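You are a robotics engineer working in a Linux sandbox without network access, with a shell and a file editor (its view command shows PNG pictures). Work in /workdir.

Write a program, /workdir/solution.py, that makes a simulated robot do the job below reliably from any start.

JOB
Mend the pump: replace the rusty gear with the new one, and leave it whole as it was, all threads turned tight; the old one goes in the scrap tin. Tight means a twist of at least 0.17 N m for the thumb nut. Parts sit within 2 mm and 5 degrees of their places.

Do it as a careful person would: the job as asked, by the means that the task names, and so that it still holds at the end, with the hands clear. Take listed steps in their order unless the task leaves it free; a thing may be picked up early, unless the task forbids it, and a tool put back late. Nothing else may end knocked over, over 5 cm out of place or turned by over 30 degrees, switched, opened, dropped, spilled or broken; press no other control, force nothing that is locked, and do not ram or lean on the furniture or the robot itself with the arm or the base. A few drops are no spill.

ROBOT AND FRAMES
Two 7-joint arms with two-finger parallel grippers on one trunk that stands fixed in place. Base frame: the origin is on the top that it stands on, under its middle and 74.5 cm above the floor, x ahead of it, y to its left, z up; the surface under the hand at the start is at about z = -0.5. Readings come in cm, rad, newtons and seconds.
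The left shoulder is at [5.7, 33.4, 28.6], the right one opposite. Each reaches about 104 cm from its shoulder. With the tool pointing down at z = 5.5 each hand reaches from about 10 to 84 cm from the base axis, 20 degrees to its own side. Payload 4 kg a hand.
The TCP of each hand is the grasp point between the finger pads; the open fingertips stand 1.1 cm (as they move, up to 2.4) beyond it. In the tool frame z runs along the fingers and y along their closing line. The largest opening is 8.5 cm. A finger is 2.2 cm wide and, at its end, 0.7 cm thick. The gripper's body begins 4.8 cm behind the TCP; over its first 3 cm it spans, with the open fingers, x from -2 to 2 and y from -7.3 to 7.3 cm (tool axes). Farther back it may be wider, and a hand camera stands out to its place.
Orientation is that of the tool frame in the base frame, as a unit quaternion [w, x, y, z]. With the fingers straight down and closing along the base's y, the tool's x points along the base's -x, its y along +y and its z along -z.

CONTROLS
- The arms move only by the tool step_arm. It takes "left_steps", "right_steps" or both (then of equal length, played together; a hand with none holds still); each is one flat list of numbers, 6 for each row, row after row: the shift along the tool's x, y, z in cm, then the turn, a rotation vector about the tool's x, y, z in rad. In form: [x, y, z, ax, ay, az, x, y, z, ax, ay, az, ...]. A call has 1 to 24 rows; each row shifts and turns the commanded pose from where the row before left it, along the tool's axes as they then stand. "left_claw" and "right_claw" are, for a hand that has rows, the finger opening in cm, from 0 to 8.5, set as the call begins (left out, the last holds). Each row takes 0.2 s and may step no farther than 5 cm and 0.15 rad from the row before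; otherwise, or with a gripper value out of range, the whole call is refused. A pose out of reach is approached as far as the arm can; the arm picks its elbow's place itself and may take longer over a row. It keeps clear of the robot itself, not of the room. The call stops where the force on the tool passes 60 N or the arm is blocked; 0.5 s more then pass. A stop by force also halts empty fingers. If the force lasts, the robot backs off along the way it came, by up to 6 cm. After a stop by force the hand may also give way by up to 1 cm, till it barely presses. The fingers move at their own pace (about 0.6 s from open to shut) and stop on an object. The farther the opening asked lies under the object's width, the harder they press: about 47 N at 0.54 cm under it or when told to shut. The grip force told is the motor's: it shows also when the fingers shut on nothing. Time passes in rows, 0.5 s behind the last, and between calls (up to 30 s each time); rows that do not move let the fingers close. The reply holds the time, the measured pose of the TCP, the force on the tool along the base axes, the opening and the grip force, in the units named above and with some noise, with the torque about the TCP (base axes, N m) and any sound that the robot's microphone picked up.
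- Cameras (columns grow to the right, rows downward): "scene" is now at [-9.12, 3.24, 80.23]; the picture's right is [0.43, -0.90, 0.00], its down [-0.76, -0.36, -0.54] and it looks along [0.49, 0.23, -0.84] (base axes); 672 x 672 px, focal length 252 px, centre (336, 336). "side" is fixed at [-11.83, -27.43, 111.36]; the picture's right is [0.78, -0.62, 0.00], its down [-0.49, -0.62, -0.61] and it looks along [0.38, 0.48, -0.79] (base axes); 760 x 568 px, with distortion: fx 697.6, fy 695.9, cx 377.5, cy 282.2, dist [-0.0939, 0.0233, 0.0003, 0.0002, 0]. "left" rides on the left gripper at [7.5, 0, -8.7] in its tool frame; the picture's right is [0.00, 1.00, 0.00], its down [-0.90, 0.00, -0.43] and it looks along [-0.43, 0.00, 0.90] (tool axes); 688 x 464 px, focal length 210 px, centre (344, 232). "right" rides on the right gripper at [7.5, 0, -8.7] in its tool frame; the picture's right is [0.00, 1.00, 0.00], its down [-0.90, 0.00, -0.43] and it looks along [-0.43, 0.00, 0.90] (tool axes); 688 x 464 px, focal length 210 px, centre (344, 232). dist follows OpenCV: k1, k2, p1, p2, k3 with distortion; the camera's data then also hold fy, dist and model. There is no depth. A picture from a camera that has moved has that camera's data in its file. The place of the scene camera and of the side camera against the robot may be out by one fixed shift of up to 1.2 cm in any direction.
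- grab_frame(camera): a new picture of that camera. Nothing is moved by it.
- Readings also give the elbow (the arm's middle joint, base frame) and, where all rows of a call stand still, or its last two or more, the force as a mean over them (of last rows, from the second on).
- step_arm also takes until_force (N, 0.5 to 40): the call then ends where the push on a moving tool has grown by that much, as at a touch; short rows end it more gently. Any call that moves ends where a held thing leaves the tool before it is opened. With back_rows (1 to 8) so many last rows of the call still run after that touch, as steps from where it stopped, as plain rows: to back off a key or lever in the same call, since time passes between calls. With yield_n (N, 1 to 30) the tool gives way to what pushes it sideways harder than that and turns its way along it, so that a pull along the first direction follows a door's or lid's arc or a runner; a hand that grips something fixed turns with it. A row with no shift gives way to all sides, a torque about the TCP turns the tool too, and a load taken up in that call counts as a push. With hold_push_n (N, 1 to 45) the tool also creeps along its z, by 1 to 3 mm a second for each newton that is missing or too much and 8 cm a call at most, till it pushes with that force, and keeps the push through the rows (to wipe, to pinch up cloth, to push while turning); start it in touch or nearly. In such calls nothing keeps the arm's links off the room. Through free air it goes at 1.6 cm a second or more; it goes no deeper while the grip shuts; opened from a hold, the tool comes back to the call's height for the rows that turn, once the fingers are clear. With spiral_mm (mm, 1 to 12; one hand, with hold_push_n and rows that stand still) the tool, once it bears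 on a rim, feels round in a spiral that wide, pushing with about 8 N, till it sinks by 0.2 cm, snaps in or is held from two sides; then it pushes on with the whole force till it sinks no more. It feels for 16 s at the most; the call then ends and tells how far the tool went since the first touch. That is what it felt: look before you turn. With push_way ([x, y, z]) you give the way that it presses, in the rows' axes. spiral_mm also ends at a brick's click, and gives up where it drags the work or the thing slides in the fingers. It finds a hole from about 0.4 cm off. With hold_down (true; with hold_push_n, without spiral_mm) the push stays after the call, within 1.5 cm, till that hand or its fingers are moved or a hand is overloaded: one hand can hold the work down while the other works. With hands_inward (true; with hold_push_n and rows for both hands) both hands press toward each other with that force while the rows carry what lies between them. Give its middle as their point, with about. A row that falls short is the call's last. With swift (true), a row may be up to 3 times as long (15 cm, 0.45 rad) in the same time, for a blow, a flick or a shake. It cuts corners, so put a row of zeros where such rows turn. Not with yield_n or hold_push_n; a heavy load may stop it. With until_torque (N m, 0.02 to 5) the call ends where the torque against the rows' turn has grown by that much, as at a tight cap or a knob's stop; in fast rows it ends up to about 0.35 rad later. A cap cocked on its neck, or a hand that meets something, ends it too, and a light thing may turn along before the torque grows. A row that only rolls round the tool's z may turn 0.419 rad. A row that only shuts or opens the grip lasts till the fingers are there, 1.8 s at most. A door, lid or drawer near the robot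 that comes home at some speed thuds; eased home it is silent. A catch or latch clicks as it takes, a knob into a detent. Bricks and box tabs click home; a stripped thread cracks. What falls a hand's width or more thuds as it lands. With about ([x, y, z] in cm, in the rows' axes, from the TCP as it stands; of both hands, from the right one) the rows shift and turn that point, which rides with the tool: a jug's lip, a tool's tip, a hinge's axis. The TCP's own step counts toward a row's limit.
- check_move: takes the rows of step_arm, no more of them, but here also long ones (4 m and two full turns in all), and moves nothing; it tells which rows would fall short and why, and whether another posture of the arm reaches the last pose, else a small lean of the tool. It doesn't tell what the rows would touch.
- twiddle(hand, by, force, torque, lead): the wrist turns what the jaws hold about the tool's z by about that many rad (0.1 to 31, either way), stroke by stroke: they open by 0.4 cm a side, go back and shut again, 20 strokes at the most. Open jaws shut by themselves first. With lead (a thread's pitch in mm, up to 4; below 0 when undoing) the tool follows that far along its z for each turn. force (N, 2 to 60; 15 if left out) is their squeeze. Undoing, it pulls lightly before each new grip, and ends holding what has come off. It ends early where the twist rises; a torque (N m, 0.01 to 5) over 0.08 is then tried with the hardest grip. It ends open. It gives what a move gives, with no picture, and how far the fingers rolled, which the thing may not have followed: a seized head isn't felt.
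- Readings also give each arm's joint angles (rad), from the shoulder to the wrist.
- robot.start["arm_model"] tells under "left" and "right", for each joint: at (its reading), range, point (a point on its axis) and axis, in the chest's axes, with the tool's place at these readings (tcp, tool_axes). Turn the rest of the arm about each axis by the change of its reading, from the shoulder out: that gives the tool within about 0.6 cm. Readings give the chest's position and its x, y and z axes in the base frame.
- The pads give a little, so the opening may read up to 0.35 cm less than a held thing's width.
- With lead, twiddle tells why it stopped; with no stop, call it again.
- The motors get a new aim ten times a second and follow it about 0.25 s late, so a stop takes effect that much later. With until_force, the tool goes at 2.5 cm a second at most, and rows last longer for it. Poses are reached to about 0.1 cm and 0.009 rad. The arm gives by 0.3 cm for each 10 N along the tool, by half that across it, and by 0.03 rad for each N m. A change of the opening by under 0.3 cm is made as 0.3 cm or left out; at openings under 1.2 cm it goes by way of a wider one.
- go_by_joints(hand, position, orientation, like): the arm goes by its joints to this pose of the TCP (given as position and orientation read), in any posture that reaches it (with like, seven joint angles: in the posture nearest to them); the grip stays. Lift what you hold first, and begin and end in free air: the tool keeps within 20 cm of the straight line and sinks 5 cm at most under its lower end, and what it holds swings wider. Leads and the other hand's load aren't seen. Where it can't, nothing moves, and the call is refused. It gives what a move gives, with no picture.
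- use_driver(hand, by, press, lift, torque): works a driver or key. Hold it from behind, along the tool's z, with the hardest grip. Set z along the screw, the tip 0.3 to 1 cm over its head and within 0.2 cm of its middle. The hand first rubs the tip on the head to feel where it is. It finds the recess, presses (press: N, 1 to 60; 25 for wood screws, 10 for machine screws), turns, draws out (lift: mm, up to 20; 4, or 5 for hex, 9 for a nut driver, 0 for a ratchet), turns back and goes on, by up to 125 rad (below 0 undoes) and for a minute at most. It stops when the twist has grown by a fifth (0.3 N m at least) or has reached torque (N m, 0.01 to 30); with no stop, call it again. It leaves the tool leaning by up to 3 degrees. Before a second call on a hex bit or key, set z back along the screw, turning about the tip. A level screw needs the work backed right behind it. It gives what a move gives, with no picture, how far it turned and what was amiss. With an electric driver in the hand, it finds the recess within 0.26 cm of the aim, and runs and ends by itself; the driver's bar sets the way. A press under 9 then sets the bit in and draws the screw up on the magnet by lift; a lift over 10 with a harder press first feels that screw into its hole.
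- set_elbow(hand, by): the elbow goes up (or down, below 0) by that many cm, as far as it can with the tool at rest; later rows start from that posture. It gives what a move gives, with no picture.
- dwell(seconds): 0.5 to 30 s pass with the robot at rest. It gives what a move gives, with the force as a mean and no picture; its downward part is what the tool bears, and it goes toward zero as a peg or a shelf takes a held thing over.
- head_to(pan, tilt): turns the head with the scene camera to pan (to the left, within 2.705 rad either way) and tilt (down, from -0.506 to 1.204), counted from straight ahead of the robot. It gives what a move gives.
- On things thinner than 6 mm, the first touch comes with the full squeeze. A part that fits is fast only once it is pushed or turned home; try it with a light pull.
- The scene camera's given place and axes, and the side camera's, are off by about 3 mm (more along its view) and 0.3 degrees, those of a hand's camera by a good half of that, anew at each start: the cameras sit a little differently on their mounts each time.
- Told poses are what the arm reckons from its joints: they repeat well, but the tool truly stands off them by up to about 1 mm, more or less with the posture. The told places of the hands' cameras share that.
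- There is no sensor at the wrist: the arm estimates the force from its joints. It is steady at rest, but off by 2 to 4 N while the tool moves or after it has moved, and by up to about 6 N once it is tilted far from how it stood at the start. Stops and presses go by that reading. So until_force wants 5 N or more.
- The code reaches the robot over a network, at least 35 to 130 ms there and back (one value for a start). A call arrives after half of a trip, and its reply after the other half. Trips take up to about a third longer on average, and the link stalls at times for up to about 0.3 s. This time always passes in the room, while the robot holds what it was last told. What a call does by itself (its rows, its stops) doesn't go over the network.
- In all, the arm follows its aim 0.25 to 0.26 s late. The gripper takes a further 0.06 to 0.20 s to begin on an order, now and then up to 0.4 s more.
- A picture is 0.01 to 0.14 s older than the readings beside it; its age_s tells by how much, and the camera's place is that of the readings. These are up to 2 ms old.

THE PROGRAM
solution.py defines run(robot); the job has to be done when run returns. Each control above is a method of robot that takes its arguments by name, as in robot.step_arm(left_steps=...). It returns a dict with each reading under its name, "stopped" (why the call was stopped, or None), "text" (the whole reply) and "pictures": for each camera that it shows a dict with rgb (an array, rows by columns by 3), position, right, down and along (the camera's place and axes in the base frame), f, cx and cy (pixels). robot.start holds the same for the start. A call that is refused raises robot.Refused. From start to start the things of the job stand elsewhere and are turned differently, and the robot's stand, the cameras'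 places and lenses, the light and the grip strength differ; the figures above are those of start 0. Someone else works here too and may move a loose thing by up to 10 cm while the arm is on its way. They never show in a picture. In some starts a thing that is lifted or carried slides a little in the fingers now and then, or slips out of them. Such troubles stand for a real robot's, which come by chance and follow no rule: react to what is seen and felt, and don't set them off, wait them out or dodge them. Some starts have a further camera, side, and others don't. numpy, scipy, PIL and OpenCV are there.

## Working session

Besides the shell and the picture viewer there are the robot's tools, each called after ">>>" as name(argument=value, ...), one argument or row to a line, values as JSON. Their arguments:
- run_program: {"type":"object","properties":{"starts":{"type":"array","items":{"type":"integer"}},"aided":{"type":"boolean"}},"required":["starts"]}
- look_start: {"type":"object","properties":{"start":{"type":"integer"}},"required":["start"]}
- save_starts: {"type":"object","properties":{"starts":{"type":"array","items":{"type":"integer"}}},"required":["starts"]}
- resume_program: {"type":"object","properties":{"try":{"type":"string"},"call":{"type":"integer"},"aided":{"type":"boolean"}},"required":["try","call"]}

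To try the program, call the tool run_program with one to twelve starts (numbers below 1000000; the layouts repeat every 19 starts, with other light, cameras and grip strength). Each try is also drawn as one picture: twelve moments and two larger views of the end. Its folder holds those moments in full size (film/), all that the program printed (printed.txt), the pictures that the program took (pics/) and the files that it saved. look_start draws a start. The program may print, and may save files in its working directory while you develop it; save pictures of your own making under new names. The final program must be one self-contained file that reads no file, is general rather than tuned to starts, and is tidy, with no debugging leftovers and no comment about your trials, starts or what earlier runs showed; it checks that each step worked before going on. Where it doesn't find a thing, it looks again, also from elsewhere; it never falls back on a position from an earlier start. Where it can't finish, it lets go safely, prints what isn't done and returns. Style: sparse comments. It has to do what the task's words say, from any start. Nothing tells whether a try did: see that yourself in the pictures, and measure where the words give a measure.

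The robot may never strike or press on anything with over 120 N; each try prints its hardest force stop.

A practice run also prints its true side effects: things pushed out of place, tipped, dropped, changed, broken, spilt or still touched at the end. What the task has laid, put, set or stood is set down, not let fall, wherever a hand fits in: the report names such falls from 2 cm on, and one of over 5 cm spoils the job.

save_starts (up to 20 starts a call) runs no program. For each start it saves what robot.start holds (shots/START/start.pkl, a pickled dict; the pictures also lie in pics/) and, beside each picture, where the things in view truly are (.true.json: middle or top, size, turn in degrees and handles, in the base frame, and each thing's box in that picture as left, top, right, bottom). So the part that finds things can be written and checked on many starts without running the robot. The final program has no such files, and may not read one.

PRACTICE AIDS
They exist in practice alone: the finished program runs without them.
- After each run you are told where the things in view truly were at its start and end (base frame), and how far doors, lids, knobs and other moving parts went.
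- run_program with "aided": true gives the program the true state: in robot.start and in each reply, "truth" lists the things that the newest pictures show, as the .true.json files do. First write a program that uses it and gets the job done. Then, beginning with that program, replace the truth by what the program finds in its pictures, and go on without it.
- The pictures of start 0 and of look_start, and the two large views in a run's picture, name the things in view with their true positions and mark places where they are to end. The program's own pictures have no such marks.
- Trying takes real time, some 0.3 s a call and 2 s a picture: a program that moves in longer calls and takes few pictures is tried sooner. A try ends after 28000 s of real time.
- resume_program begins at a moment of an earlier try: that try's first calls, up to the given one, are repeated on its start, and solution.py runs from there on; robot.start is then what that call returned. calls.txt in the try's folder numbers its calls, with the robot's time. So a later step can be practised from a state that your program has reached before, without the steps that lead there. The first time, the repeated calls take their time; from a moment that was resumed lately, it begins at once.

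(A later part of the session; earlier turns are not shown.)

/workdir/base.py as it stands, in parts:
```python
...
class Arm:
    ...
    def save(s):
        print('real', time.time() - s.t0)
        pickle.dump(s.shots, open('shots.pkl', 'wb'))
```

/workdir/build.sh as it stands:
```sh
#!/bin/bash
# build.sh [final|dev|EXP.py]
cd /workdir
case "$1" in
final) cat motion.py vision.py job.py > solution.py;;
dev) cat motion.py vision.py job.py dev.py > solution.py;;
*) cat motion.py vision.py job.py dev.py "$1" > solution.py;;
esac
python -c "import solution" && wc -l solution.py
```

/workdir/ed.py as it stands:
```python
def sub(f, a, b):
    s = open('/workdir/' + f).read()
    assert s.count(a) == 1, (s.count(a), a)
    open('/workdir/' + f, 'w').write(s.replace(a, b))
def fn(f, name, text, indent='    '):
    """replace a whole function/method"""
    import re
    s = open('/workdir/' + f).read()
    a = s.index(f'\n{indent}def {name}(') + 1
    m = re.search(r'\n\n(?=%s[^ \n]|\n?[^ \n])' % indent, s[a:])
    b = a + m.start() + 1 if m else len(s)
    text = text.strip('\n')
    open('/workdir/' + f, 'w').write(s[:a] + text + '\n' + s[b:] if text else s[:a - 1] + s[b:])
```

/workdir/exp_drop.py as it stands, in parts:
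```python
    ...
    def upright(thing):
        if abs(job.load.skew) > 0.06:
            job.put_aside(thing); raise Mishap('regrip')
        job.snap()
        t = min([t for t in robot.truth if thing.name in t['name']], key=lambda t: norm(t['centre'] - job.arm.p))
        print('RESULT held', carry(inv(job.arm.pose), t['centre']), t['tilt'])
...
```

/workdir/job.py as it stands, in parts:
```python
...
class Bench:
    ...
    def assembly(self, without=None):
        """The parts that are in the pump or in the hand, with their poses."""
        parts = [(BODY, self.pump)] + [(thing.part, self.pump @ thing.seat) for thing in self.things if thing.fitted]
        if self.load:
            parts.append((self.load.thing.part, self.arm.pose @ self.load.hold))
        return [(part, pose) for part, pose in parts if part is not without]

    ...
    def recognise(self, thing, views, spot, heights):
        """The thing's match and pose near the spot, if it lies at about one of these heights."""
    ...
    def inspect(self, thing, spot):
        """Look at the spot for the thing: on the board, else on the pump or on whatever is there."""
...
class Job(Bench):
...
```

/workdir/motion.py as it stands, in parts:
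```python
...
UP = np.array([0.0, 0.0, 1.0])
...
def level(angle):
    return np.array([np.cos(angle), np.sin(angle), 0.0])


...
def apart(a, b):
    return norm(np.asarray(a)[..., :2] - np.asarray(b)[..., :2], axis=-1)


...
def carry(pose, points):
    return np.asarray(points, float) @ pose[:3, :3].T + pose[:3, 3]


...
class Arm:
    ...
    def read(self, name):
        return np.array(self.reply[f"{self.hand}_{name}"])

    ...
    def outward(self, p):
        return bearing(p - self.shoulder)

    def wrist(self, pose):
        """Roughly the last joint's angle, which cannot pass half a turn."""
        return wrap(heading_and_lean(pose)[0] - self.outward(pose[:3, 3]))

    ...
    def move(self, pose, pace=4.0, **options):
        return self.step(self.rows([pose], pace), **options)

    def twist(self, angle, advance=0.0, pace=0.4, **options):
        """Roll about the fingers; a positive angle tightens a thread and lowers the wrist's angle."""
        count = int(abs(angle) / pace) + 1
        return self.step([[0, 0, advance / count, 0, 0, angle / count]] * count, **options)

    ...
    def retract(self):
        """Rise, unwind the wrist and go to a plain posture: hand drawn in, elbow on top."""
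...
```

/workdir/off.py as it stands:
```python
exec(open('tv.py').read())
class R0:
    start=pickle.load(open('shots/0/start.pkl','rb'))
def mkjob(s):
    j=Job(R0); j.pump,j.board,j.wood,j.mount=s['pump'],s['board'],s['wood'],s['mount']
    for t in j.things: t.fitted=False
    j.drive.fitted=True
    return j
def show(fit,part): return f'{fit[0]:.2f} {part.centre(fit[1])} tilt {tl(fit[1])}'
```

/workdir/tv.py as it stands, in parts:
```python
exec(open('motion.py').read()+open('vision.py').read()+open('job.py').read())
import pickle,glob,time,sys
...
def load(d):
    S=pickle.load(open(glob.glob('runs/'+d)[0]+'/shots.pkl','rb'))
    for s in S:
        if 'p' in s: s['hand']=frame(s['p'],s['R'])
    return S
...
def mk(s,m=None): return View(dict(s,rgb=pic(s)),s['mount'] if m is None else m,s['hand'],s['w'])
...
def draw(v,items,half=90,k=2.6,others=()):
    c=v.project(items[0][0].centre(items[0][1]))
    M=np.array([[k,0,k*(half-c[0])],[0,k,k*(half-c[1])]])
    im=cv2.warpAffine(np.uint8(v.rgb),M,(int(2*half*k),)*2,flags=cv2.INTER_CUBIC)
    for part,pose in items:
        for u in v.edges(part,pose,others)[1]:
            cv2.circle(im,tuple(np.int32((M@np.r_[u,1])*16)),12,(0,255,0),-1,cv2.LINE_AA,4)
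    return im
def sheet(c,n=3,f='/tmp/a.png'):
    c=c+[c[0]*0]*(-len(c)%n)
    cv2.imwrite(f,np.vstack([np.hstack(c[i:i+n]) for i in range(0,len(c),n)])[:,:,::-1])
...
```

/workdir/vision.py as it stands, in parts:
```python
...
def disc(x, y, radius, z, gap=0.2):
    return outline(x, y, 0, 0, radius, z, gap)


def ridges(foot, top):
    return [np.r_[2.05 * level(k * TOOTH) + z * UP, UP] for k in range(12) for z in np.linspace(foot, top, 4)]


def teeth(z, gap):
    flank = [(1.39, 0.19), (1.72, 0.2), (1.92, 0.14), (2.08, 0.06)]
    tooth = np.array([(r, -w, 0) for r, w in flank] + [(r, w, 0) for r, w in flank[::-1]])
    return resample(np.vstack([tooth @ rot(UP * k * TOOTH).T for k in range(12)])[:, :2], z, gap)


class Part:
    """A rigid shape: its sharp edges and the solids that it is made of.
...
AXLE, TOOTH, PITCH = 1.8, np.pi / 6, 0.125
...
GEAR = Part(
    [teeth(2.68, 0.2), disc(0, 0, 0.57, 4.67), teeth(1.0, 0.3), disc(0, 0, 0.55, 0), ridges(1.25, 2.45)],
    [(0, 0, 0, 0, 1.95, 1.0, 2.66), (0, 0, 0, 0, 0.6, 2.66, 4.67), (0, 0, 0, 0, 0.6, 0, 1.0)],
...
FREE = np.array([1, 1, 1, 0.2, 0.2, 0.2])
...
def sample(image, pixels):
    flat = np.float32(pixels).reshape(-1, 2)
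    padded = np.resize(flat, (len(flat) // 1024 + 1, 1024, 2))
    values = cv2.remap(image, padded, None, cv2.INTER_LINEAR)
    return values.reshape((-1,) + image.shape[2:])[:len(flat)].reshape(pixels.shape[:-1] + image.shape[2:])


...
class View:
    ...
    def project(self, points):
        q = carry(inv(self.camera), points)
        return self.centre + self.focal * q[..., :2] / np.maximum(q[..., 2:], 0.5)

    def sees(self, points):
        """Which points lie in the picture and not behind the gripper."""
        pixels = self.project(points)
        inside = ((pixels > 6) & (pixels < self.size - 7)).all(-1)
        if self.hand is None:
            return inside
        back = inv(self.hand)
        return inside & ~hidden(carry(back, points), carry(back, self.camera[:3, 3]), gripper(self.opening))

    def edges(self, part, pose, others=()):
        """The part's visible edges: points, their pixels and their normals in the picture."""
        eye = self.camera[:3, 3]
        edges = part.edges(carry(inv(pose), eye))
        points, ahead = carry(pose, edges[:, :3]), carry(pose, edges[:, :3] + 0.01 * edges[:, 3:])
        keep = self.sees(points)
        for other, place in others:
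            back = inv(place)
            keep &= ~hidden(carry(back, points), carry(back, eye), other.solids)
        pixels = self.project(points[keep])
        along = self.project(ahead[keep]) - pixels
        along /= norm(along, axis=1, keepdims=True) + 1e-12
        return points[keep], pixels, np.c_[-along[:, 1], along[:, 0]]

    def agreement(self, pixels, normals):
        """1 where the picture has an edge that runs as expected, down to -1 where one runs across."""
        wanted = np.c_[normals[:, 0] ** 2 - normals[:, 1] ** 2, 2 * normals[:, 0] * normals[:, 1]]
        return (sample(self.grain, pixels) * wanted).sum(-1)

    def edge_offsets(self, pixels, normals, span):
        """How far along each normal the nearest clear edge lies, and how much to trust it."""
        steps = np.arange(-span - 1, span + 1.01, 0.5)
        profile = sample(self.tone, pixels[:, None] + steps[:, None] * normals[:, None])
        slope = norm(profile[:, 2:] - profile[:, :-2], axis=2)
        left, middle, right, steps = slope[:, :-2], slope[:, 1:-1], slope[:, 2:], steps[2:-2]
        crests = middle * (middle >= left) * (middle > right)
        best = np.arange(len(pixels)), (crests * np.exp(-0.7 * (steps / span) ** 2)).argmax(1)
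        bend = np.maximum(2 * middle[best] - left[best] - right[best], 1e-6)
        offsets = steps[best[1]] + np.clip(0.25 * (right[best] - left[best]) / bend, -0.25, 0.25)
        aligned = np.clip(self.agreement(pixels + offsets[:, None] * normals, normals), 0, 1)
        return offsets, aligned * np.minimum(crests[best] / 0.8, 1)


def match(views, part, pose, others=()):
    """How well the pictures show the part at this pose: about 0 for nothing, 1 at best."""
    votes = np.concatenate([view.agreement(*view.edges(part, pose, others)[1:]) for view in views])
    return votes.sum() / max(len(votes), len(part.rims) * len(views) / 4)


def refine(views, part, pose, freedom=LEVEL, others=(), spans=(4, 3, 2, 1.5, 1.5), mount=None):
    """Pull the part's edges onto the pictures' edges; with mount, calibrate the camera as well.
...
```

```bash
cd /workdir && cat > sm.sh <<'E'
#!/bin/bash
# sm.sh RUNPREFIX : mishaps/results per start
for d in runs/$1*; do echo "--- $d"; awk '{ if ($1 ~ /^[0-9]+$/) n=$1; else if ($1=="!") n=$2; if ($1=="Once"||$1=="Stopped:"||$1=="RESULT"||$1 ~ /Error/) print n, $0 }' $d/log.txt | sed -e 's/Once more with the //' -e 's/stopped in row [0-9]* (.* hand): //' -e 's/the force on the tool changed.*/touch/' -e 's/  */ /g' -e 's/array//g' | cut -c1-${2:-120} | uniq -f1 -c | sed 's/^ *1 //;s/^ *\([0-9]*\) /\1x /'; done
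E
chmod +x sm.sh; ./sm.sh 016
```

```text
--- runs/016_start1
87x RESULT held [0.01 0.05 2.92] 0
89x RESULT dropped new gear at [13.66 5.97 13.04] [(([13.6, 13. , 1.7]), 127)]
2x 136 new gear: regrip.
207x RESULT held [-0.05 -0.05 3.03] 0
212x RESULT dropped new gear at [-1.97 4.97 14.1 ] [(([-2.6, 6.5, 2.3]), 0)]
237x RESULT held [-0.14 0.07 3.09] 1
239x RESULT dropped new gear at [-4.16 -4.89 13.05] [(([-3.4, -8.6, 1.8]), 127)]
349x new gear: the new gear is no longer where it was.
461x new gear: the fingers missed the new gear.
576x new gear: the new gear is no longer where it was.
--- runs/016_start15
85x RESULT held [-0.02 -0.03 2.89] 0
87x RESULT dropped new gear at [ 1.08 4.93 13.05] [(([ 3.3, 15.2, 0.7]), 90)]
188x new gear: the new gear is no longer where it was.
282x new gear: touch
3x 395 new gear: the new gear is no longer where it was.
--- runs/016_start2
104x new gear: regrip.
129x RESULT held [ 0.07 -0.03 2.97] 0
131x RESULT dropped new gear at [ 5.88 -6.73 13.04] [(([ 5.8, -6.8, 2.3]), 0)]
158x RESULT held [-0.06 0.04 2.9 ] 0
160x RESULT dropped new gear at [12.32 -1.95 14.11] [(([ 8.5, -2. , 2.3]), 30)]
193x new gear: touch
231x new gear: the new gear slipped out.
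327x new gear: the new gear is no longer where it was.
3x 385 new gear: touch
2x 520 new gear: the new gear is no longer where it was.
558x RESULT FAIL too many mishaps with the new gear
644x RESULT held [0.07 0.04 2.35] 1
646x RESULT dropped thumb nut at [ 6.42 0.53 11.22] [(([8.2, 1.9, 1.1]), 69)]
682x thumb nut: regrip.
707x RESULT held [0.03 0.01 2.42] 0
709x RESULT dropped thumb nut at [-1.2 4.37 12.68] [(([-10.5, 13.7, 1.2]), 90)]
2x 755 thumb nut: regrip.
834x RESULT held [-0.01 0.03 2.38] 1
836x RESULT dropped thumb nut at [11.16 6.12 11.28] [(([11.1, 6. , 1.2]), 0)]
863x RESULT held [0.02 0.04 2.36] 0
865x RESULT dropped thumb nut at [-2.12 -1.91 12.76] [(([32.5, -6.1, 1.2]), 90)]
--- runs/016_start4
80x RESULT held [-0.12 0.03 2.86] 1
105x RESULT held [0.05 0.02 3. ] 1
107x RESULT dropped new gear at [ 2.84 6.83 14.05] [(([ 3. , 11.4, 2.3]), 30)]
153x new gear: regrip.
180x RESULT held [-0.08 -0.02 2.95] 1
182x RESULT dropped new gear at [13.91 5.64 12.99] [(([13.4, 11.8, 1.9]), 127)]
2x 228 new gear: regrip.
334x RESULT held [ 0.05 -0.05 2.83] 0
480x new gear: the new gear is no longer where it was.
594x new gear: the fingers missed the new gear.
615x new gear: the new gear is no longer where it was.
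634x new gear: the fingers missed the new gear.
666x new gear: the new gear is no longer where it was.
2x 700 new gear: touch
--- runs/016_start7
88x new gear: regrip.
115x RESULT held [-0.15 -0.02 3.07] 1
117x RESULT dropped new gear at [12.68 -0.03 12.91] [(([12. , -6.3, 1.7]), 127)]
218x new gear: the fingers missed the new gear.
238x new gear: the new gear is no longer where it was.
255x new gear: the fingers missed the new gear.
278x new gear: the new gear is no longer where it was.
304x new gear: touch
316x new gear: the new gear is no longer where it was.
344x new gear: touch
356x new gear: the new gear is no longer where it was.
356x RESULT FAIL too many mishaps with the new gear
456x RESULT held [ 0. -0.05 2.61] 2
458x RESULT dropped thumb nut at [-5.95 -1.88 11.14] [(([-9.4, -0.7, 1.1]), 180)]
504x thumb nut: something is in the way.
2x 508 thumb nut: the thumb nut slipped out.
573x thumb nut: regrip.
600x RESULT held [ 0.07 -0.09 2.51] 1
602x RESULT dropped thumb nut at [ 8.05 1.08 12.72] [(([8. , 1.9, 1. ]), 69)]
637x thumb nut: regrip.
664x RESULT held [-0.08 -0.06 2.49] 1
666x RESULT dropped thumb nut at [ 1.81 0.51 11.2 ] [(([ 9.2, -7.8, 1.1]), 90)]
2x 756 thumb nut: touch
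965x thumb nut: out of reach.
2x 1062 thumb nut: the thumb nut is no longer where it was.
1243x thumb nut: touch
--- runs/016_start8
81x RESULT held [-0.01 0. 3.06] 0
83x RESULT dropped new gear at [13.7 5.95 12.93] [(([13.7, 9.1, 2.3]), 30)]
2x 155 new gear: the new gear is no longer where it was.
280x new gear: touch
320x new gear: the new gear is no longer where it was.
342x new gear: touch
354x new gear: the new gear is no longer where it was.
2x 378 new gear: touch
393x RESULT FAIL too many mishaps with the new gear
494x RESULT held [0.03 0.01 2.31] 0
496x RESULT dropped thumb nut at [-1.96 4.93 11.29] [(([-2. , 5. , 1.3]), 0)]
514x thumb nut: the arm was blocked (upper arm on something outside); the commanded pose is now the measured one.
3x 532 thumb nut: touch
586x thumb nut: the arm was blocked (upper arm on something outside); the commanded pose is now the measured one.
3x 605 thumb nut: touch
642x RESULT FAIL too many mishaps with the thumb nut
```

```bash
cd /workdir; cat > rc.py <<'E'
exec(open('off.py').read())
import re
# all inspect circles where the sought thing truly lay within 3.5cm of the spot
cases=[]
for d in sorted(glob.glob('runs/016*')):
    S=load(d[5:])
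    for l in open(d+'/log.txt'):
        m=re.match(r'(\d+) t\d+ recognise \[(new gear|thumb nut) \[V V V\] \[(.*?)\] \[0\]\] -> \[(\S+)',l)
        if not m: continue
        call=int(m[1]); spot=np.array(m[3].split(),float); V=[s for s in S if s['call']<=call][-3:]
        T=[t for s in V for t in s['truth'] if t['name']==m[2] and not (m[2]=='thumb nut' and t['centre'][2]-V[0]['board'][2,3]>5 and t['tilt']<3)]
        t=min(T,key=lambda t:apart(t['centre'],spot)) if T else None
        cases.append(dict(run=d[9:],call=call,name=m[2],spot=spot,V=V,t=t,score=float(m[4])))
pickle.dump(cases,open('/tmp/cases.pkl','wb'))
last=None
for c in cases:
    t=c['t']; key=(c['run'],t and tuple(np.round(t['centre'],0)))
    if key!=last: print(f"\n{c['run']} {c['call']} {c['name'][:5]}",t and carry(inv(c['V'][0]['board']),t['centre']).round(0),t and t['tilt'],end=': '); n=0
    last=key; n+=1
    if n<7 and t: print(f"{apart(t['centre'],c['spot']):.0f}/{c['score']:.2f}",end=' ')
E
python rc.py
```

```text
start1 73 new g [14. 10.  2.] 0: 0/0.58 
start1 104 new g [14. 13.  2.] 127: 7/0.00 0/0.46 
start1 149 new g [  9. -21.   1.] 0: 11/0.20 1/0.40 
start1 194 new g [ 14. -11.   2.] 0: 0/0.54 
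start1 224 new g [-3.  6.  2.] 0: 2/0.56 
start1 254 new g [-3. -9.  2.] 127: 4/0.20 0/0.29 14/0.00 22/0.33 3/0.15 2/0.16 
start15 74 new g [3. 9. 2.] 0: 0/0.55 
start15 102 new g [ 3. 15.  1.] 90: 10/0.36 2/0.30 21/0.16 20/0.00 17/0.00 10/0.21 
start2 73 new g [10.  5.  2.] 31: 0/0.45 30/0.30 
start2 117 new g [21. 11.  2.] 0: 0/0.57 
start2 146 new g [ 6. -7.  2.] 0: 0/0.56 
start2 175 new g [ 8. -2.  2.] 30: 4/0.22 0/0.45 0/0.44 0/0.45 
start2 241 new g [17. -8.  2.] 30: 3/0.18 
start2 250 new g [30. -4.  2.] 30: 13/0.00 
start2 260 new g [45. -2.  0.] 127: 35/0.33 42/0.33 36/0.34 53/0.15 38/0.31 39/0.39 
start2 660 thumb [8. 2. 1.] 69: 2/0.70 
start2 695 thumb [11. 11.  1.] 0: 0/0.84 
start2 724 thumb [-11.  14.   1.] 90: 13/0.00 1/0.69 
start2 768 thumb [11. 13.  1.] 69: 1/0.58 0/0.59 14/0.39 
start2 822 thumb [22. 11.  1.] 0: 1/0.82 
start2 851 thumb [11.  6.  1.] 0: 0/0.84 
start2 880 thumb [ 35.  30. -74.] 69: 49/0.00 
start2 890 thumb [ 37.  29. -74.] 69: 50/0.46 54/0.00 
start4 69 new g [21. -3.  2.] 0: 0/0.61 
start4 94 new g [ 9. -4.  2.] 0: 2/0.58 
start4 123 new g [ 3. 13.  2.] 30: 6/0.00 
start4 133 new g [ 3. 14.  2.] 30: 1/0.48 
start4 166 new g [10. 11.  2.] 0: 0/0.58 
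start4 197 new g [13. 12.  2.] 127: 6/0.00 0/0.45 
start4 241 new g [19. -4.  2.] 30: 5/0.00 
start4 250 new g [15. -9.  2.] 30: 5/0.00 
start4 260 new g [ 11. -13.   2.] 30: 13/0.30 26/0.32 0/0.59 
start4 322 new g [ 22. -11.   2.] 0: 0/0.60 
start4 348 new g [22. -6.  2.] 30: 6/0.00 
start4 357 new g [38. -0.  1.] 90: 15/0.00 
start4 367 new g [42. -2.  0.] 127: 30/0.31 26/0.29 33/0.31 24/0.21 20/0.25 35/0.26 
start7 69 new g [14. 11.  2.] 0: 1/0.68 
start7 101 new g [ 8. 11.  2.] 0: 0/0.62 
start7 132 new g [12. -6.  2.] 127: 6/0.00 0/0.35 21/0.31 19/0.37 3/0.36 2/0.25 
start7 472 thumb [-9. -1.  1.] 180: 4/0.57 0/0.80 
start7 518 thumb [-13. -11.   1.] 69: 1/0.68 
start7 551 thumb [ -7. -12.   1.] 69: 0/0.71 
start7 586 thumb [-12.  -5.   1.] 0: 0/0.83 
start7 617 thumb [8. 2. 1.] 69: 1/0.68 
start7 650 thumb [  4. -12.   1.] 0: 0/0.85 
start7 681 thumb [ 9. -8.  1.] 90: 11/0.00 1/0.52 16/0.42 9/0.39 20/0.00 17/0.44 
start8 70 new g [22.  5.  2.] 0: 0/0.57 
start8 98 new g [14. 11.  2.] 30: 5/0.00 
start8 108 new g [14. 14.  2.] 32: 1/0.37 25/0.29 11/0.25 2/0.39 3/0.19 4/0.37 
start8 291 new g [13. 16.  1.] 88: 3/0.42 1/0.37 6/0.26 5/0.35 6/0.48 7/0.48 
start8 510 thumb [-2.  5.  1.] 0: 0/0.83 0/0.83 0/0.83 0/0.79 0/0.81 0/0.80 
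```

```bash
cd /workdir && cat > rc2.py <<'E'
exec(open('off.py').read())
C=pickle.load(open('/tmp/cases.pkl','rb'))
def case(run,call): return min([c for c in C if c['run']=='start%d'%run],key=lambda c:abs(c['call']-call))
def setup(c):
    j=mkjob(c['V'][0]); V=[mk(s) for s in c['V']]; j.circle=lambda spot: V
    for t in j.nuts[1:]+[j.cover]: t.fitted=True
    j.nuts[0].fitted=c['name']=='new gear'
    return j,V,(j.new if c['name']=='new gear' else j.nuts[0])
E
python - <<'E'
exec(open('/workdir/rc2.py').read())
im=[]
for k in ((1,263),(15,112),(7,141),(8,108),(7,691),(1,158),(7,160),(2,82)):
    c=case(*k); j,V,th=setup(c); fit=j.inspect(th,c['spot'])
    print(k,c['call'],show(fit,th.part),carry(fit[1],(2.35 if th is j.new else 1.2)*UP),c['t'] and (c['t']['centre'],c['t']['tilt']))
    im+=[draw(v,[(th.part,fit[1])],44,3,j.assembly()) for v in V]
sheet(im,6)
E
```

```text
(1, 263) 263 0.29 [24.82 19.54  3.25] tilt 125.7 [24.42 19.46  2.96] ([24.4, 19.5, 3.0], 127)
(15, 112) 112 0.30 [ 37.75 -12.36   3.91] tilt 87.1 [ 38.24 -12.24   3.93] ([39.3, -12.5, 1.7], 90)
(7, 141) 141 0.35 [ 60.36 -13.06   2.75] tilt 126.9 [ 60.24 -13.44   2.45] ([60.2, -13.6, 2.3], 127)
(8, 108) 108 0.37 [ 36.06 -11.58   2.8 ] tilt 28.9 [ 36.27 -11.7    3.23] ([36.3, -11.7, 3.2], 32)
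(7, 691) 690 0.52 [ 57.27 -14.34   1.83] tilt 89.7 [ 57.27 -14.34   1.83] ([57.2, -14.4, 1.7], 90)
(1, 158) 160 0.56 [12.21  7.37  1.83] tilt 0.0 [12.21  7.37  2.33] ([12.1, 7.3, 2.1], 0)
(7, 160) 160 0.37 [64.3   7.61  1.4 ] tilt 82.5 [64.41  8.09  1.47] ([60.2, -13.6, 2.3], 127)
(2, 82) 83 0.31 [14.62 32.66  2.59] tilt 122.7 [15.04 32.75  2.32] ([35.3, 14.5, 3.5], 31)
```

View /tmp/a.png

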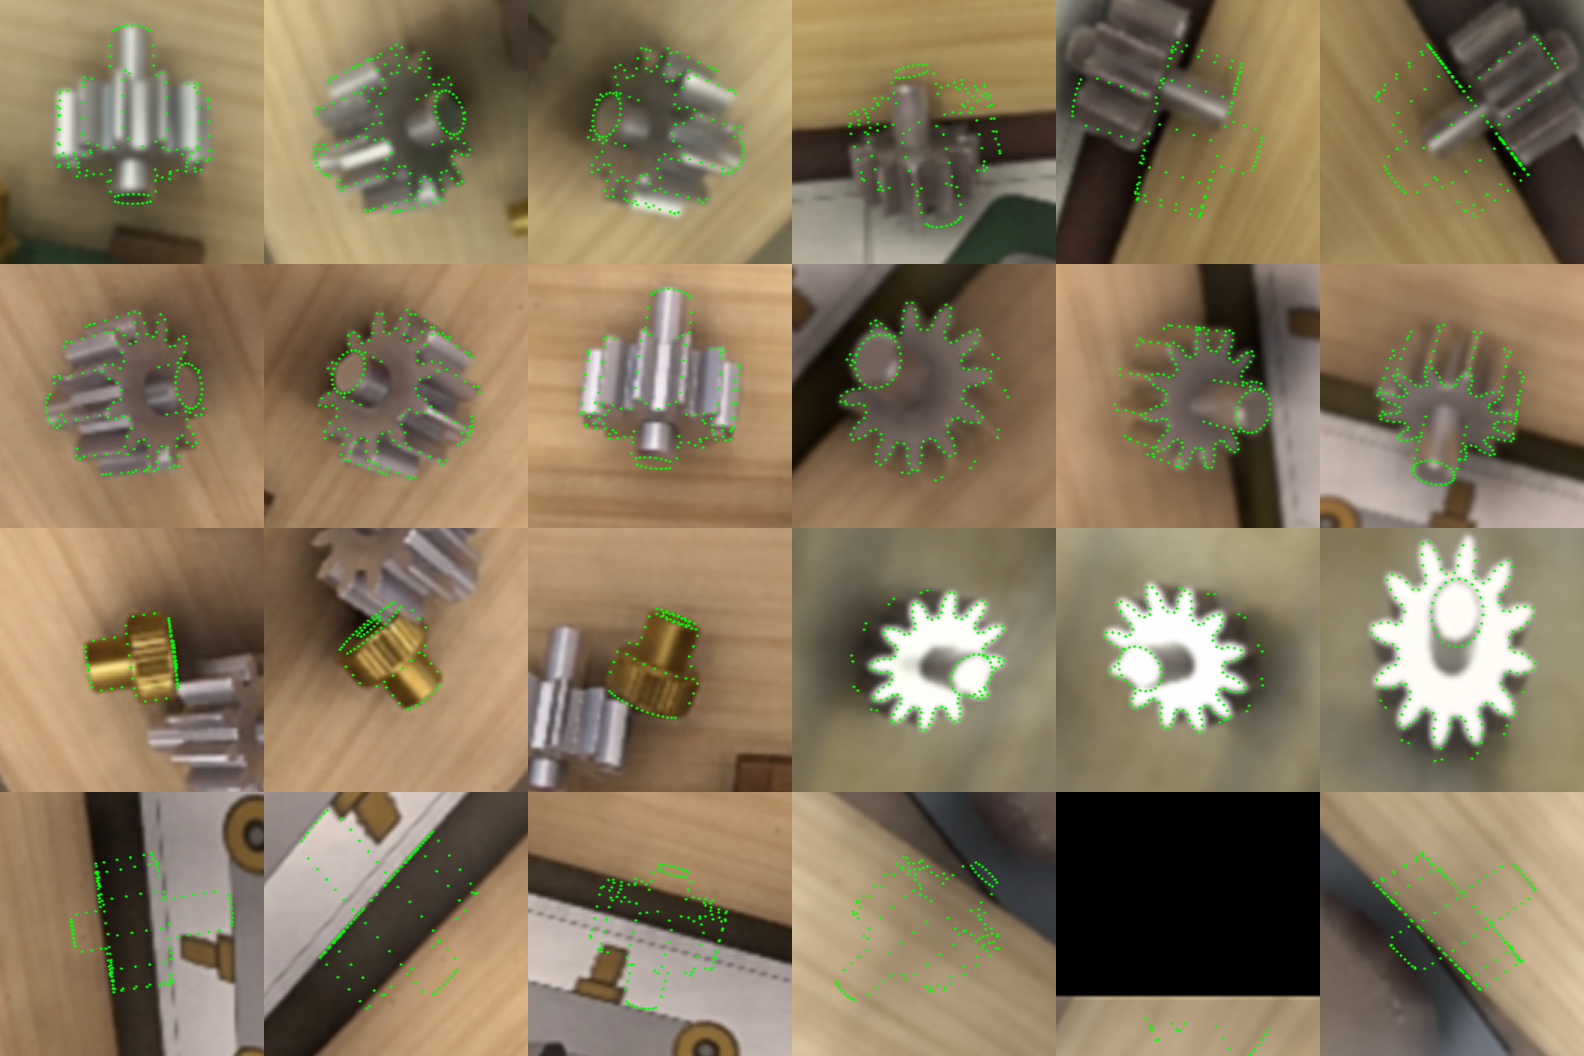

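```bash
cd /workdir && python - <<'E'
exec(open('/workdir/rc2.py').read())
sets=[]
for k in ((1,263),(7,141),(4,206),(1,113)):
    c=case(*k); j,V,th=setup(c); sets.append((V,j.recognise(th,V,c['spot'],[0])[1])); print(c['t']['tilt'],tl(sets[-1][1]))
pickle.dump([p for _,p in sets],open('/tmp/p127.pkl','wb'))
def G(zl=1.0,ze=0,re=.55,rr=2.05,zt=2.68): return Part([teeth(zt, 0.2), disc(0, 0, 0.57, 4.67), teeth(zl, 0.2), disc(0, 0, re, ze), [np.r_[rr * level(k * TOOTH) + z * UP, UP] for k in range(12) for z in np.linspace(1.35, 2.45, 4)]],
    [(0, 0, 0, 0, 1.95, zl, 2.66), (0, 0, 0, 0, 0.6, 2.66, 4.67), (0, 0, 0, 0, 0.6, ze, zl)],middle=1.85)
for kw in [{},{'zl':1.1},{'zl':1.2},{'zl':1.3},{'zl':1.4},{'zl':1.2,'ze':.1},{'zl':1.2,'ze':.2},{'zl':1.2,'ze':.3},{'zl':1.2,'ze':.1,'re':.42},{'zl':1.2,'ze':.2,'re':.45}]:
    g=G(**kw); print(kw,np.array([match(V,g,refine(V,g,refine(V,g,p,FREE),FREE)) for V,p in sets]))
E
```

```text
127 125.7
127 126.9
127 126.7
127 126.7
{} [0.29 0.35 0.45 0.47]
{'zl': 1.1} [0.25 0.31 0.44 0.45]
{'zl': 1.2} [0.17 0.27 0.4  0.41]
{'zl': 1.3} [0.12 0.11 0.35 0.37]
{'zl': 1.4} [0.09 0.08 0.3  0.34]
{'zl': 1.2, 'ze': 0.1} [0.19 0.28 0.41 0.42]
{'zl': 1.2, 'ze': 0.2} [0.24 0.3  0.42 0.43]
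{'zl': 1.2, 'ze': 0.3} [0.23 0.3  0.42 0.43]
{'zl': 1.2, 'ze': 0.1, 're': 0.42} [0.23 0.29 0.43 0.44]
{'zl': 1.2, 'ze': 0.2, 're': 0.45} [0.25 0.32 0.44 0.44]
```

```bash
cd /workdir && python - <<'E'
exec(open('/workdir/rc2.py').read())
P=pickle.load(open('/tmp/p127.pkl','rb'))
sets=[(setup(case(*k))[1],p) for k,p in zip(((1,263),(7,141),(4,206),(1,113)),P)]
for k in ((8,108),(2,73),(1,73),(7,69),(4,133)):
    c=case(*k); j,V,th=setup(c); sets.append((V,j.recognise(th,V,c['spot'],[0])[1]))
def G(zl=1.0,ze=0,re=.55,rr=2.05,zt=2.68,zs=4.67,rs=.57,rc=1.95,r0=.6): return Part([teeth(zt, 0.2), disc(0, 0, rs, zs), teeth(zl, 0.2), disc(0, 0, re, ze), [np.r_[rr * level(k * TOOTH) + z * UP, UP] for k in range(12) for z in np.linspace(1.25, 2.45, 4)]],
    [(0, 0, 0, 0, rc, zl, zt-.02), (0, 0, 0, 0, r0, 2.66, zs), (0, 0, 0, 0, r0, ze, zl)],middle=1.85)
def ev(kw):
    g=G(**kw); return np.array([match(V,g,refine(V,g,p,FREE,spans=(2,1.5,1.5))) for V,p in sets])
kw=dict(zl=1.0,ze=0,re=.55,rr=2.05,zt=2.68,zs=4.67,rs=.57,r0=.6); best=ev(kw).mean(); print(ev(kw))
for it in range(3):
    for k in kw:
        if k=='zs': continue
        for d in (.05,-.05):
            for _ in range(5):
                k2=dict(kw,**{k:kw[k]+d}); v=ev(k2).mean()
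                if v>best+.001: kw,best=k2,v
                else: break
print({k:round(v,2) for k,v in kw.items()},ev(kw))
g=G(**kw)
for (V,p),k in zip(sets,((1,263),(7,141),(4,206),(1,113),(8,108),(2,73),(1,73),(7,69),(4,133))):
    print(carry(refine(V,g,p,FREE),2.35*UP)-case(*k)['t']['centre'],end=' ')
E
```

```text
[0.29 0.35 0.45 0.47 0.36 0.43 0.57 0.67 0.48]
{'zl': 0.95, 'ze': -0.05, 're': 0.45, 'rr': 2.1, 'zt': 2.68, 'zs': 4.67, 'rs': 0.57, 'r0': 0.6} [0.3  0.37 0.46 0.49 0.36 0.44 0.57 0.67 0.49]
[ 0.   -0.02 -0.01] [0.03 0.13 0.12] [-0.05 -0.06 -0.07] [ 0.01 -0.06  0.07] [-0.04 -0.    0.04] [ 0.02 -0.07 -0.11] [ 0.04 -0.03 -0.09] [-0.02  0.12 -0.01] [-0.08 -0.01 -0.04] 
```

```bash
cd /workdir && cp vision.py /tmp/vision_old.py && python - <<'E'
from ed import *
sub('vision.py','teeth(1.0, 0.3), disc(0, 0, 0.55, 0)','teeth(0.97, 0.3), disc(0, 0, 0.46, 0)')
sub('vision.py','2.05 * level(k * TOOTH)','2.1 * level(k * TOOTH)')
fn('vision.py','agreement','''
    def agreement(self, pixels, normals, even=True):
        """1 where the picture has an edge that runs as expected, down to -1 where one runs across.

        With even, lines that all run one way, as in wood grain, add up to nothing.
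        """
        wanted = np.c_[normals[:, 0] ** 2 - normals[:, 1] ** 2, 2 * normals[:, 0] * normals[:, 1]]
        wanted -= even * wanted.sum(0) / max(len(wanted), 1)
        return (sample(self.grain, pixels) * np.float32(wanted)).sum(-1)
''')
sub('vision.py','normals, normals), 0, 1)','normals, normals, even=False), 0, 1)')
sub('vision.py','''        pixels = self.project(points[keep])
        along = self.project(ahead[keep]) - pixels
        along /= norm(along, axis=1, keepdims=True) + 1e-12
        return points[keep], pixels, np.c_[-along[:, 1], along[:, 0]]
''','''        pixels = self.project(points)
        keep = np.flatnonzero(keep)[np.unique(pixels[keep] // 2 @ [1, 1024], return_index=True)[1]]
        along = self.project(ahead[keep]) - pixels[keep]
        along /= norm(along, axis=1, keepdims=True) + 1e-12
        return points[keep], pixels[keep], np.c_[-along[:, 1], along[:, 0]]
''')
sub('vision.py','len(part.rims) * len(views) / 4)\n\n\ndef refine','len(part.rims) * len(views) / 5)\n\n\ndef refine')
sub('vision.py','len(views) / 4)','len(views) / 5)')
E
cat > rc3.py <<'E'
exec(open('/workdir/rc2.py').read())
from multiprocessing import Pool
cv2.setNumThreads(1)
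seen=set(); L=[]
for i,c in enumerate(C):
    key=(c['run'],c['name'],tuple(np.round(c['spot'][:2]/4)))
    if key in seen: continue
    seen.add(key); L.append(i)
def f(i):
    c=C[i]; j,V,th=setup(c); t=c['t']
    near=t and apart(t['centre'],c['spot'])<2.5
    off=t and t['centre'][2]-j.board[2,3]<(1.2 if th is j.new else .6)
    fit=j.recognise(th,V,c['spot'],[-1.5 if near and off else 0])
    ok=t and norm(carry(fit[1],(2.35 if th is j.new else 1.2)*UP)-t['centre'])<.45 and abs(tl(fit[1])-t['tilt'])<12
    return c['name'],bool(near),bool(ok),round(fit[0],2),t and t['tilt'],c['run'][5:],c['call']
R=Pool(2).map(f,L)
for n in ('new gear','thumb nut'):
    print(n,'OK',sorted((float(r[3]),r[4]) for r in R if r[0]==n and r[2]))
    print(' near but wrong',[(float(r[3]),)+r[4:] for r in R if r[0]==n and r[1] and not r[2]])
    print(' false',sorted([(float(r[3]),r[5],r[6]) for r in R if r[0]==n and not r[1] and not r[2]])[-6:],sum(r[0]==n for r in R))
E
time OMP_NUM_THREADS=1 python rc3.py
```

```text
new gear OK [(0.33000001311302185, 127), (0.3700000047683716, 127), (0.3799999952316284, 32), (0.38999998569488525, 127), (0.38999998569488525, 127), (0.44999998807907104, 31), (0.46000000834465027, 30), (0.47999998927116394, 127), (0.5, 30), (0.5, 127), (0.550000011920929, 0), (0.5600000023841858, 0), (0.5699999928474426, 0), (0.5799999833106995, 0), (0.5799999833106995, 0), (0.5799999833106995, 0), (0.5899999737739563, 0), (0.5899999737739563, 0), (0.5899999737739563, 0), (0.6000000238418579, 30), (0.6100000143051147, 0), (0.6200000047683716, 0), (0.6200000047683716, 0), (0.6899999976158142, 0)]
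 near but wrong [(0.20000000298023224, 127, '1', 575), (0.15000000596046448, 90, '15', 112), (0.18000000715255737, 127, '7', 188)]
 false [(0.20999999344348907, '8', 204), (0.2199999988079071, '7', 237), (0.23000000417232513, '1', 367), (0.23999999463558197, '8', 339), (0.25, '4', 614), (0.30000001192092896, '15', 168)] 88
thumb nut OK [(0.4000000059604645, 90), (0.41999998688697815, 90), (0.4699999988079071, 90), (0.4699999988079071, 90), (0.47999998927116394, 69), (0.5299999713897705, 69), (0.5600000023841858, 69), (0.5799999833106995, 69), (0.5899999737739563, 69), (0.7900000214576721, 180), (0.8100000023841858, 0), (0.8199999928474426, 0), (0.8299999833106995, 0), (0.8299999833106995, 0), (0.8399999737739563, 0), (0.8500000238418579, 0)]
 near but wrong []
 false [(0.23000000417232513, '7', 699), (0.23000000417232513, '7', 708), (0.23999999463558197, '7', 785), (0.27000001072883606, '7', 736), (0.28999999165534973, '7', 727), (0.33000001311302185, '7', 1176)] 30
real	4m38.981s
user	8m23.031s
sys	0m1.699s
```

```bash
cd /workdir && sed -i 's/round(fit\[0\],2)/round(float(fit[0]),2)/' rc3.py; awk '($1>=480&&$1<=535&&$1~/^[0-9]+$/)||($1=="!"&&$2>=480&&$2<=535)' runs/016_start8/log.txt | cut -c1-170; ls runs/016_start8/film | head -20; python -c "
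from PIL import Image
im=Image.open('runs/016_start8/film.png'); print(im.size); im.resize((1300,1300*im.size[1]//im.size[0])).save('/tmp/a.png')"
```

```text
488 t1260 stroke [thumb nut 0.76 -1] -> 0.08 z 8.51 F [-1.  -1.  -0.6] Tz 0.14 w 2.37 j [-1.13  0.94  1.29]
491 t1262 threaded [] -> False z 8.38 F [0.4 1.3 0.4] Tz 0.09 w 2.37 j [-1.13  0.94  1.29]
494 t1266 take_up  -> None hold <[0.  0.  3.6] yaw 0.0 tilt 180.0> slid False
496 t1266 bring [thumb nut upright] -> None 
510 t1287 recognise [thumb nut [V V V] [38.23  5.98 12.23] [0]] -> [0.83 <[38.28  5.91  0.99] yaw -0.1 tilt 0.0>] 
510 t1287 find  -> <[38.28  5.91  0.99] yaw -0.1 tilt 0.0> 
511 t1287 choose  -> <[39.1   5.1   4.62] yaw 135.4 tilt 140.0> 
      ! 513 step_arm the right upper arm leant on something, up to 52 N | hardest press of base, trunk or arm so far: 47 N | stopped in row 8 (right hand): the arm was bl
      ! 514 step_arm the right upper arm leant on something, up to 5 N | hardest press of base, trunk or arm so far: 47 N
      ! 515 step_arm the right upper arm leant on something, up to 5 N | hardest press of base, trunk or arm so far: 47 N
      ! 516 step_arm hardest press of base, trunk or arm so far: 47 N
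      ! 518 step_arm hardest press of base, trunk or arm so far: 47 N
      ! 519 step_arm hardest press of base, trunk or arm so far: 47 N
      ! 521 step_arm hardest press of base, trunk or arm so far: 47 N
      ! 522 step_arm hardest press of base, trunk or arm so far: 47 N
523 t1305 recognise [thumb nut [V V V] [38.28  5.91  2.19] [0]] -> [0.83 <[38.28  5.92  1.01] yaw -2.1 tilt 0.0>] 
523 t1305 find  -> <[38.28  5.92  1.01] yaw -2.1 tilt 0.0> 
524 t1305 choose  -> <[38.87  5.23  4.72] yaw -49.4 tilt 150.0> 
      ! 525 step_arm hardest press of base, trunk or arm so far: 47 N
      ! 526 step_arm hardest press of base, trunk or arm so far: 47 N
      ! 527 step_arm hardest press of base, trunk or arm so far: 47 N
      ! 528 step_arm hardest press of base, trunk or arm so far: 47 N
      ! 529 step_arm hardest press of base, trunk or arm so far: 47 N
      ! 531 step_arm hardest press of base, trunk or arm so far: 47 N | stopped in row 9 (right hand): touch
      ! 532 step_arm hardest press of base, trunk or arm so far: 47 N
      ! 533 step_arm hardest press of base, trunk or arm so far: 47 N
      ! 534 step_arm hardest press of base, trunk or arm so far: 47 N
      ! 535 step_arm hardest press of base, trunk or arm so far: 47 N
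00_0s.png
01_37s.png
02_66s.png
03_103s.png
04_135s.png
05_283s.png
06_384s.png
07_625s.png
08_790s.png
09_1111s.png
10_1300s.png
11_1476s.png
(1280, 1000)
```

View /tmp/a.png

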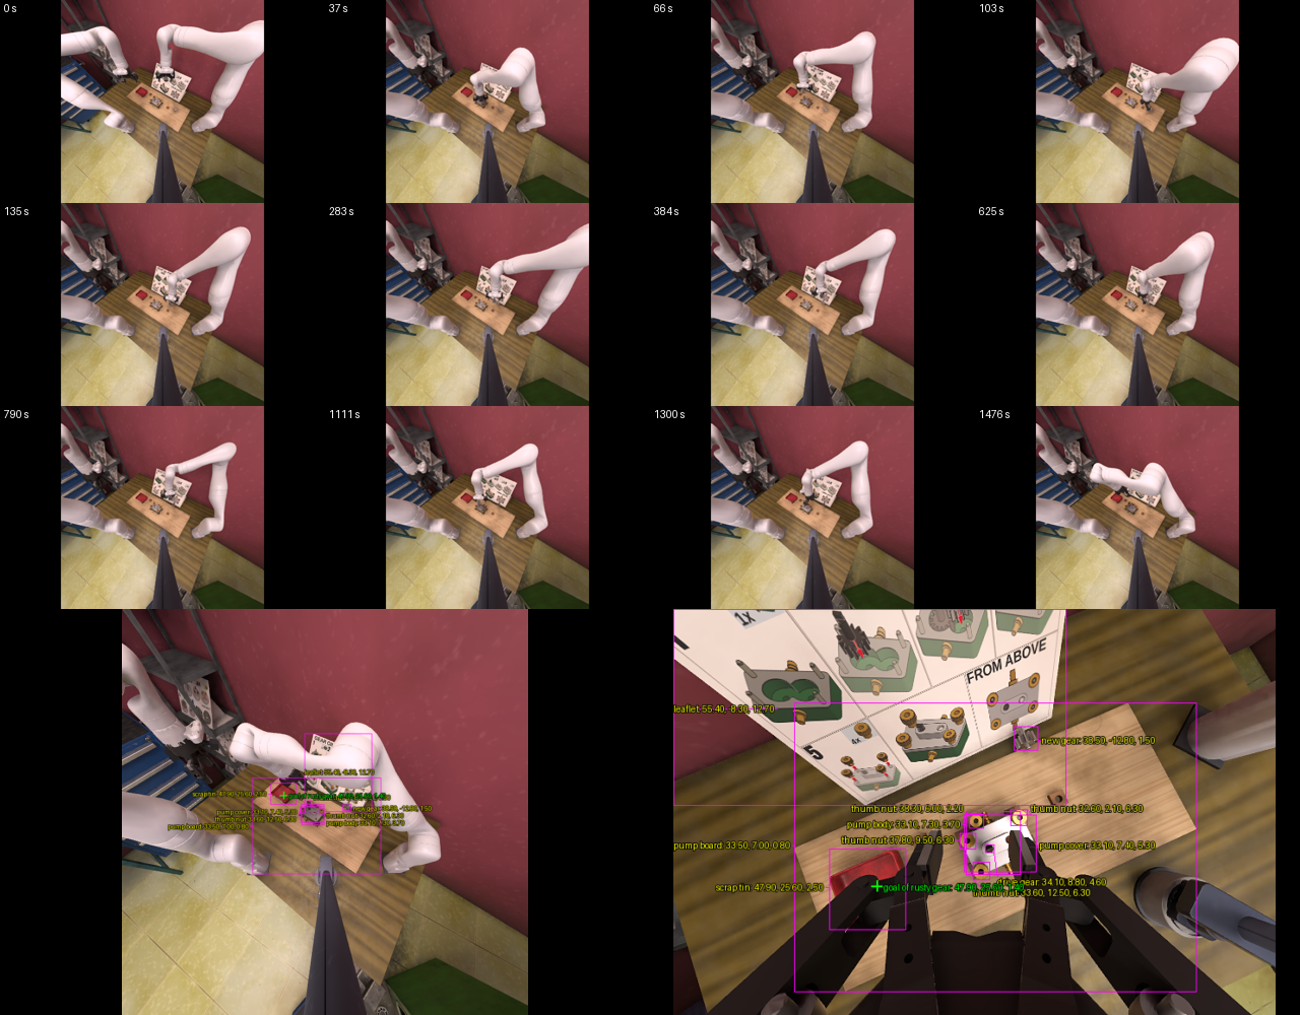

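```bash
cd /workdir && cat > exp_el.py <<'E'
def experiment(robot):
    job = Job(robot); job.arm.retract(); job.idle.retract()
    for A in (job.arm,):
        def st(tag):
            out = A.outward(A.p)
            print(f"{tag} t{robot.t:.1f} wr {A.wrist(A.pose):.2f} sag {(A.read('elbow') - A.shoulder) @ level(out + np.pi / 2):.1f} z {A.read('elbow')[2]:.1f}", A.read('joint angles')[[2, 6]], A.p)
        A.move(A.upright(np.array([45, 15, 30.]), 0)); st('start')
        for pace in (0.145, 0.2, 0.28, 0.4):
            for w in (-2.1, 2.1, -2.1, 2.1, 0):
                A.twist(A.wrist(A.aim) - w, pace=pace); st(f'pace {pace}')
        A.twist(-2.1); st('fast')
        for k in range(6):
            A.reply = robot.set_elbow(hand=A.hand, by=2); st('elbow')
        A.twist(2.1, pace=.145); st('slow')
        for w in (-1.4, 1.4, -1.4, 1.4, 0):
            A.twist(A.wrist(A.aim) - w, pace=0.4); st(f'short')
E
./build.sh exp_el.py
```

```text
1333 solution.py
```

>>> run_program(
  starts=[0],
  aided=true,
)

```text
start 0: the program ran to its end; ended at 125 s after 43 calls; force stops 0; side effects: none; picture: runs/017_start0/film.png
truly, at the start (base frame, cm): drive gear middle [29.2, 22.4, 4.6], turned -93.0 degrees; new gear middle [28.6, 2.7, 3.4], turned 55.0 degrees; pump cover middle [29.1, 20.6, 5.4], turned -93.0 degrees; thumb nut middle [26.7, 25.2, 6.2], turned -93.0 degrees; thumb nut middle [31.9, 25.0, 6.4], turned -10.0 degrees; thumb nut middle [26.3, 16.2, 6.2], turned -93.0 degrees; thumb nut middle [31.5, 16.0, 6.4], turned 98.0 degrees; rusty gear middle [29.0, 18.8, 3.9], turned -78.0 degrees; pump scrap top [31.7, 44.0, 1.4], turned -93.0 degrees; leaflet middle [55.1, 19.4, 12.8], turned -93.0 degrees; pump body middle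 [29.1, 20.6, 3.8], turned -93.0 degrees; pump board middle [29.6, 20.6, 0.9], turned -93.0 degrees; scrap tin middle [31.7, 44.0, 2.5], turned -93.0 degrees
truly, at the end (base frame, cm): drive gear middle [29.2, 22.4, 4.6], turned -93.0 degrees; new gear middle [28.6, 2.7, 3.4], turned 55.0 degrees; pump cover middle [29.1, 20.6, 5.4], turned -93.0 degrees; thumb nut middle [26.7, 25.2, 6.2], turned -93.0 degrees; thumb nut middle [31.9, 25.0, 6.4], turned -10.0 degrees; thumb nut middle [26.3, 16.2, 6.2], turned -93.0 degrees; thumb nut middle [31.5, 16.0, 6.4], turned 98.0 degrees; rusty gear middle [29.0, 18.8, 3.9], turned -78.0 degrees; pump scrap top [31.7, 44.0, 1.4], turned -93.0 degrees; leaflet middle [55.1, 19.4, 12.8], turned -93.0 degrees; pump body middle [29.1, 20.6, 3.8], turned -93.0 degrees; pump board middle [29.6, 20.6, 0.9], turned -93.0 degrees; scrap tin middle [31.7, 44.0, 2.5], turned -93.0 degrees
43 calls 125.4 s 77 real; 0 mishaps; short t125.4 wr -0.00 sag -0.4 z 68.7 [0.08 0.04] [45.16 14.99 30.09]
```

```bash
cd /workdir && cut -c1-200 runs/017_start0/log.txt
```

```text
start t17.6 wr 0.00 sag 6.3 z 68.0 [-0.58 -0.18] [45.17 15.05 30.02]
pace 0.145 t21.5 wr -2.10 sag 13.8 z 65.2 [-1.12  1.66] [45.16 15.03 30.04]
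pace 0.145 t28.4 wr 2.10 sag 2.1 z 68.7 [-0.18 -2.15] [45.17 15.06 30.02]
pace 0.145 t35.3 wr -2.10 sag 13.7 z 65.3 [-1.12  1.66] [45.16 15.01 30.05]
pace 0.145 t42.2 wr 2.11 sag 1.9 z 68.7 [-0.15 -2.14] [45.17 15.01 30.02]
pace 0.145 t45.8 wr 0.01 sag 6.1 z 68.1 [-0.58 -0.18] [45.16 15.01 30.04]
pace 0.2 t48.6 wr -2.10 sag 13.5 z 65.4 [-1.11  1.67] [45.2  15.   30.04]
pace 0.2 t53.5 wr 2.11 sag 1.7 z 68.7 [-0.14 -2.14] [45.15 15.03 30.05]
pace 0.2 t58.5 wr -2.10 sag 13.4 z 65.5 [-1.1   1.68] [45.18 15.05 30.01]
pace 0.2 t63.4 wr 2.10 sag 1.6 z 68.7 [-0.14 -2.13] [45.18 15.   30.04]
pace 0.2 t66.2 wr 0.00 sag 6.3 z 68.0 [-0.59 -0.19] [45.17 15.02 30.06]
pace 0.28 t68.6 wr -2.10 sag 18.2 z 62.2 [-1.38  1.5 ] [45.17 15.06 30.01]
pace 0.28 t72.4 wr 2.11 sag -17.5 z 62.9 [ 1.44 -1.49] [45.17 15.04 30.02]
pace 0.28 t76.3 wr -2.10 sag 18.3 z 62.0 [-1.39  1.5 ] [45.19 15.   30.08]
pace 0.28 t80.1 wr 2.11 sag -17.7 z 62.8 [ 1.45 -1.49] [45.12 14.98 30.01]
pace 0.28 t83.1 wr 0.00 sag 2.2 z 68.7 [-0.19 -0.05] [45.06 15.   30.07]
pace 0.4 t85.2 wr -2.10 sag 21.3 z 58.6 [-1.57  1.36] [45.07 14.89 29.99]
pace 0.4 t89.7 wr 2.10 sag -16.5 z 63.8 [ 1.38 -1.53] [45.15 14.99 30.06]
pace 0.4 t93.6 wr -2.10 sag 20.1 z 60.3 [-1.49  1.43] [45.17 15.1  30.09]
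pace 0.4 t97.4 wr 2.11 sag -17.2 z 63.2 [ 1.42 -1.5 ] [45.14 15.   30.05]
pace 0.4 t99.5 wr -0.00 sag 1.6 z 68.7 [-0.14 -0.03] [45.18 15.05 30.08]
fast t101.7 wr 2.11 sag -17.2 z 63.1 [ 1.43 -1.5 ] [45.16 14.97 30.11]
elbow t102.9 wr 2.10 sag -14.3 z 65.1 [ 1.26 -1.6 ] [45.17 15.07 30.05]
elbow t104.2 wr 2.10 sag -10.1 z 67.0 [ 0.99 -1.74] [45.18 15.05 30.05]
elbow t106.1 wr 2.10 sag -3.2 z 68.6 [ 0.4  -1.96] [45.18 15.05 30.06]
elbow t107.0 wr 2.10 sag -3.4 z 68.6 [ 0.4  -1.96] [45.17 15.04 30.04]
elbow t107.8 wr 2.10 sag -3.4 z 68.6 [ 0.4  -1.96] [45.17 15.04 30.04]
elbow t108.7 wr 2.10 sag -3.4 z 68.6 [ 0.4  -1.96] [45.17 15.04 30.04]
slow t112.2 wr -0.00 sag 0.3 z 68.7 [0.01 0.02] [45.12 15.07 30.05]
short t114.0 wr -1.40 sag 12.4 z 65.9 [-1.04  1.01] [45.21 15.06 30.02]
short t116.8 wr 1.41 sag -12.2 z 66.2 [ 1.13 -0.99] [45.16 15.02 30.02]
short t120.2 wr -1.39 sag 12.5 z 66.0 [-1.04  1.  ] [45.13 14.89 30.04]
short t123.8 wr 1.40 sag -12.2 z 66.2 [ 1.13 -0.98] [45.15 15.05 30.03]
short t125.4 wr -0.00 sag -0.4 z 68.7 [0.08 0.04] [45.16 14.99 30.09]
```

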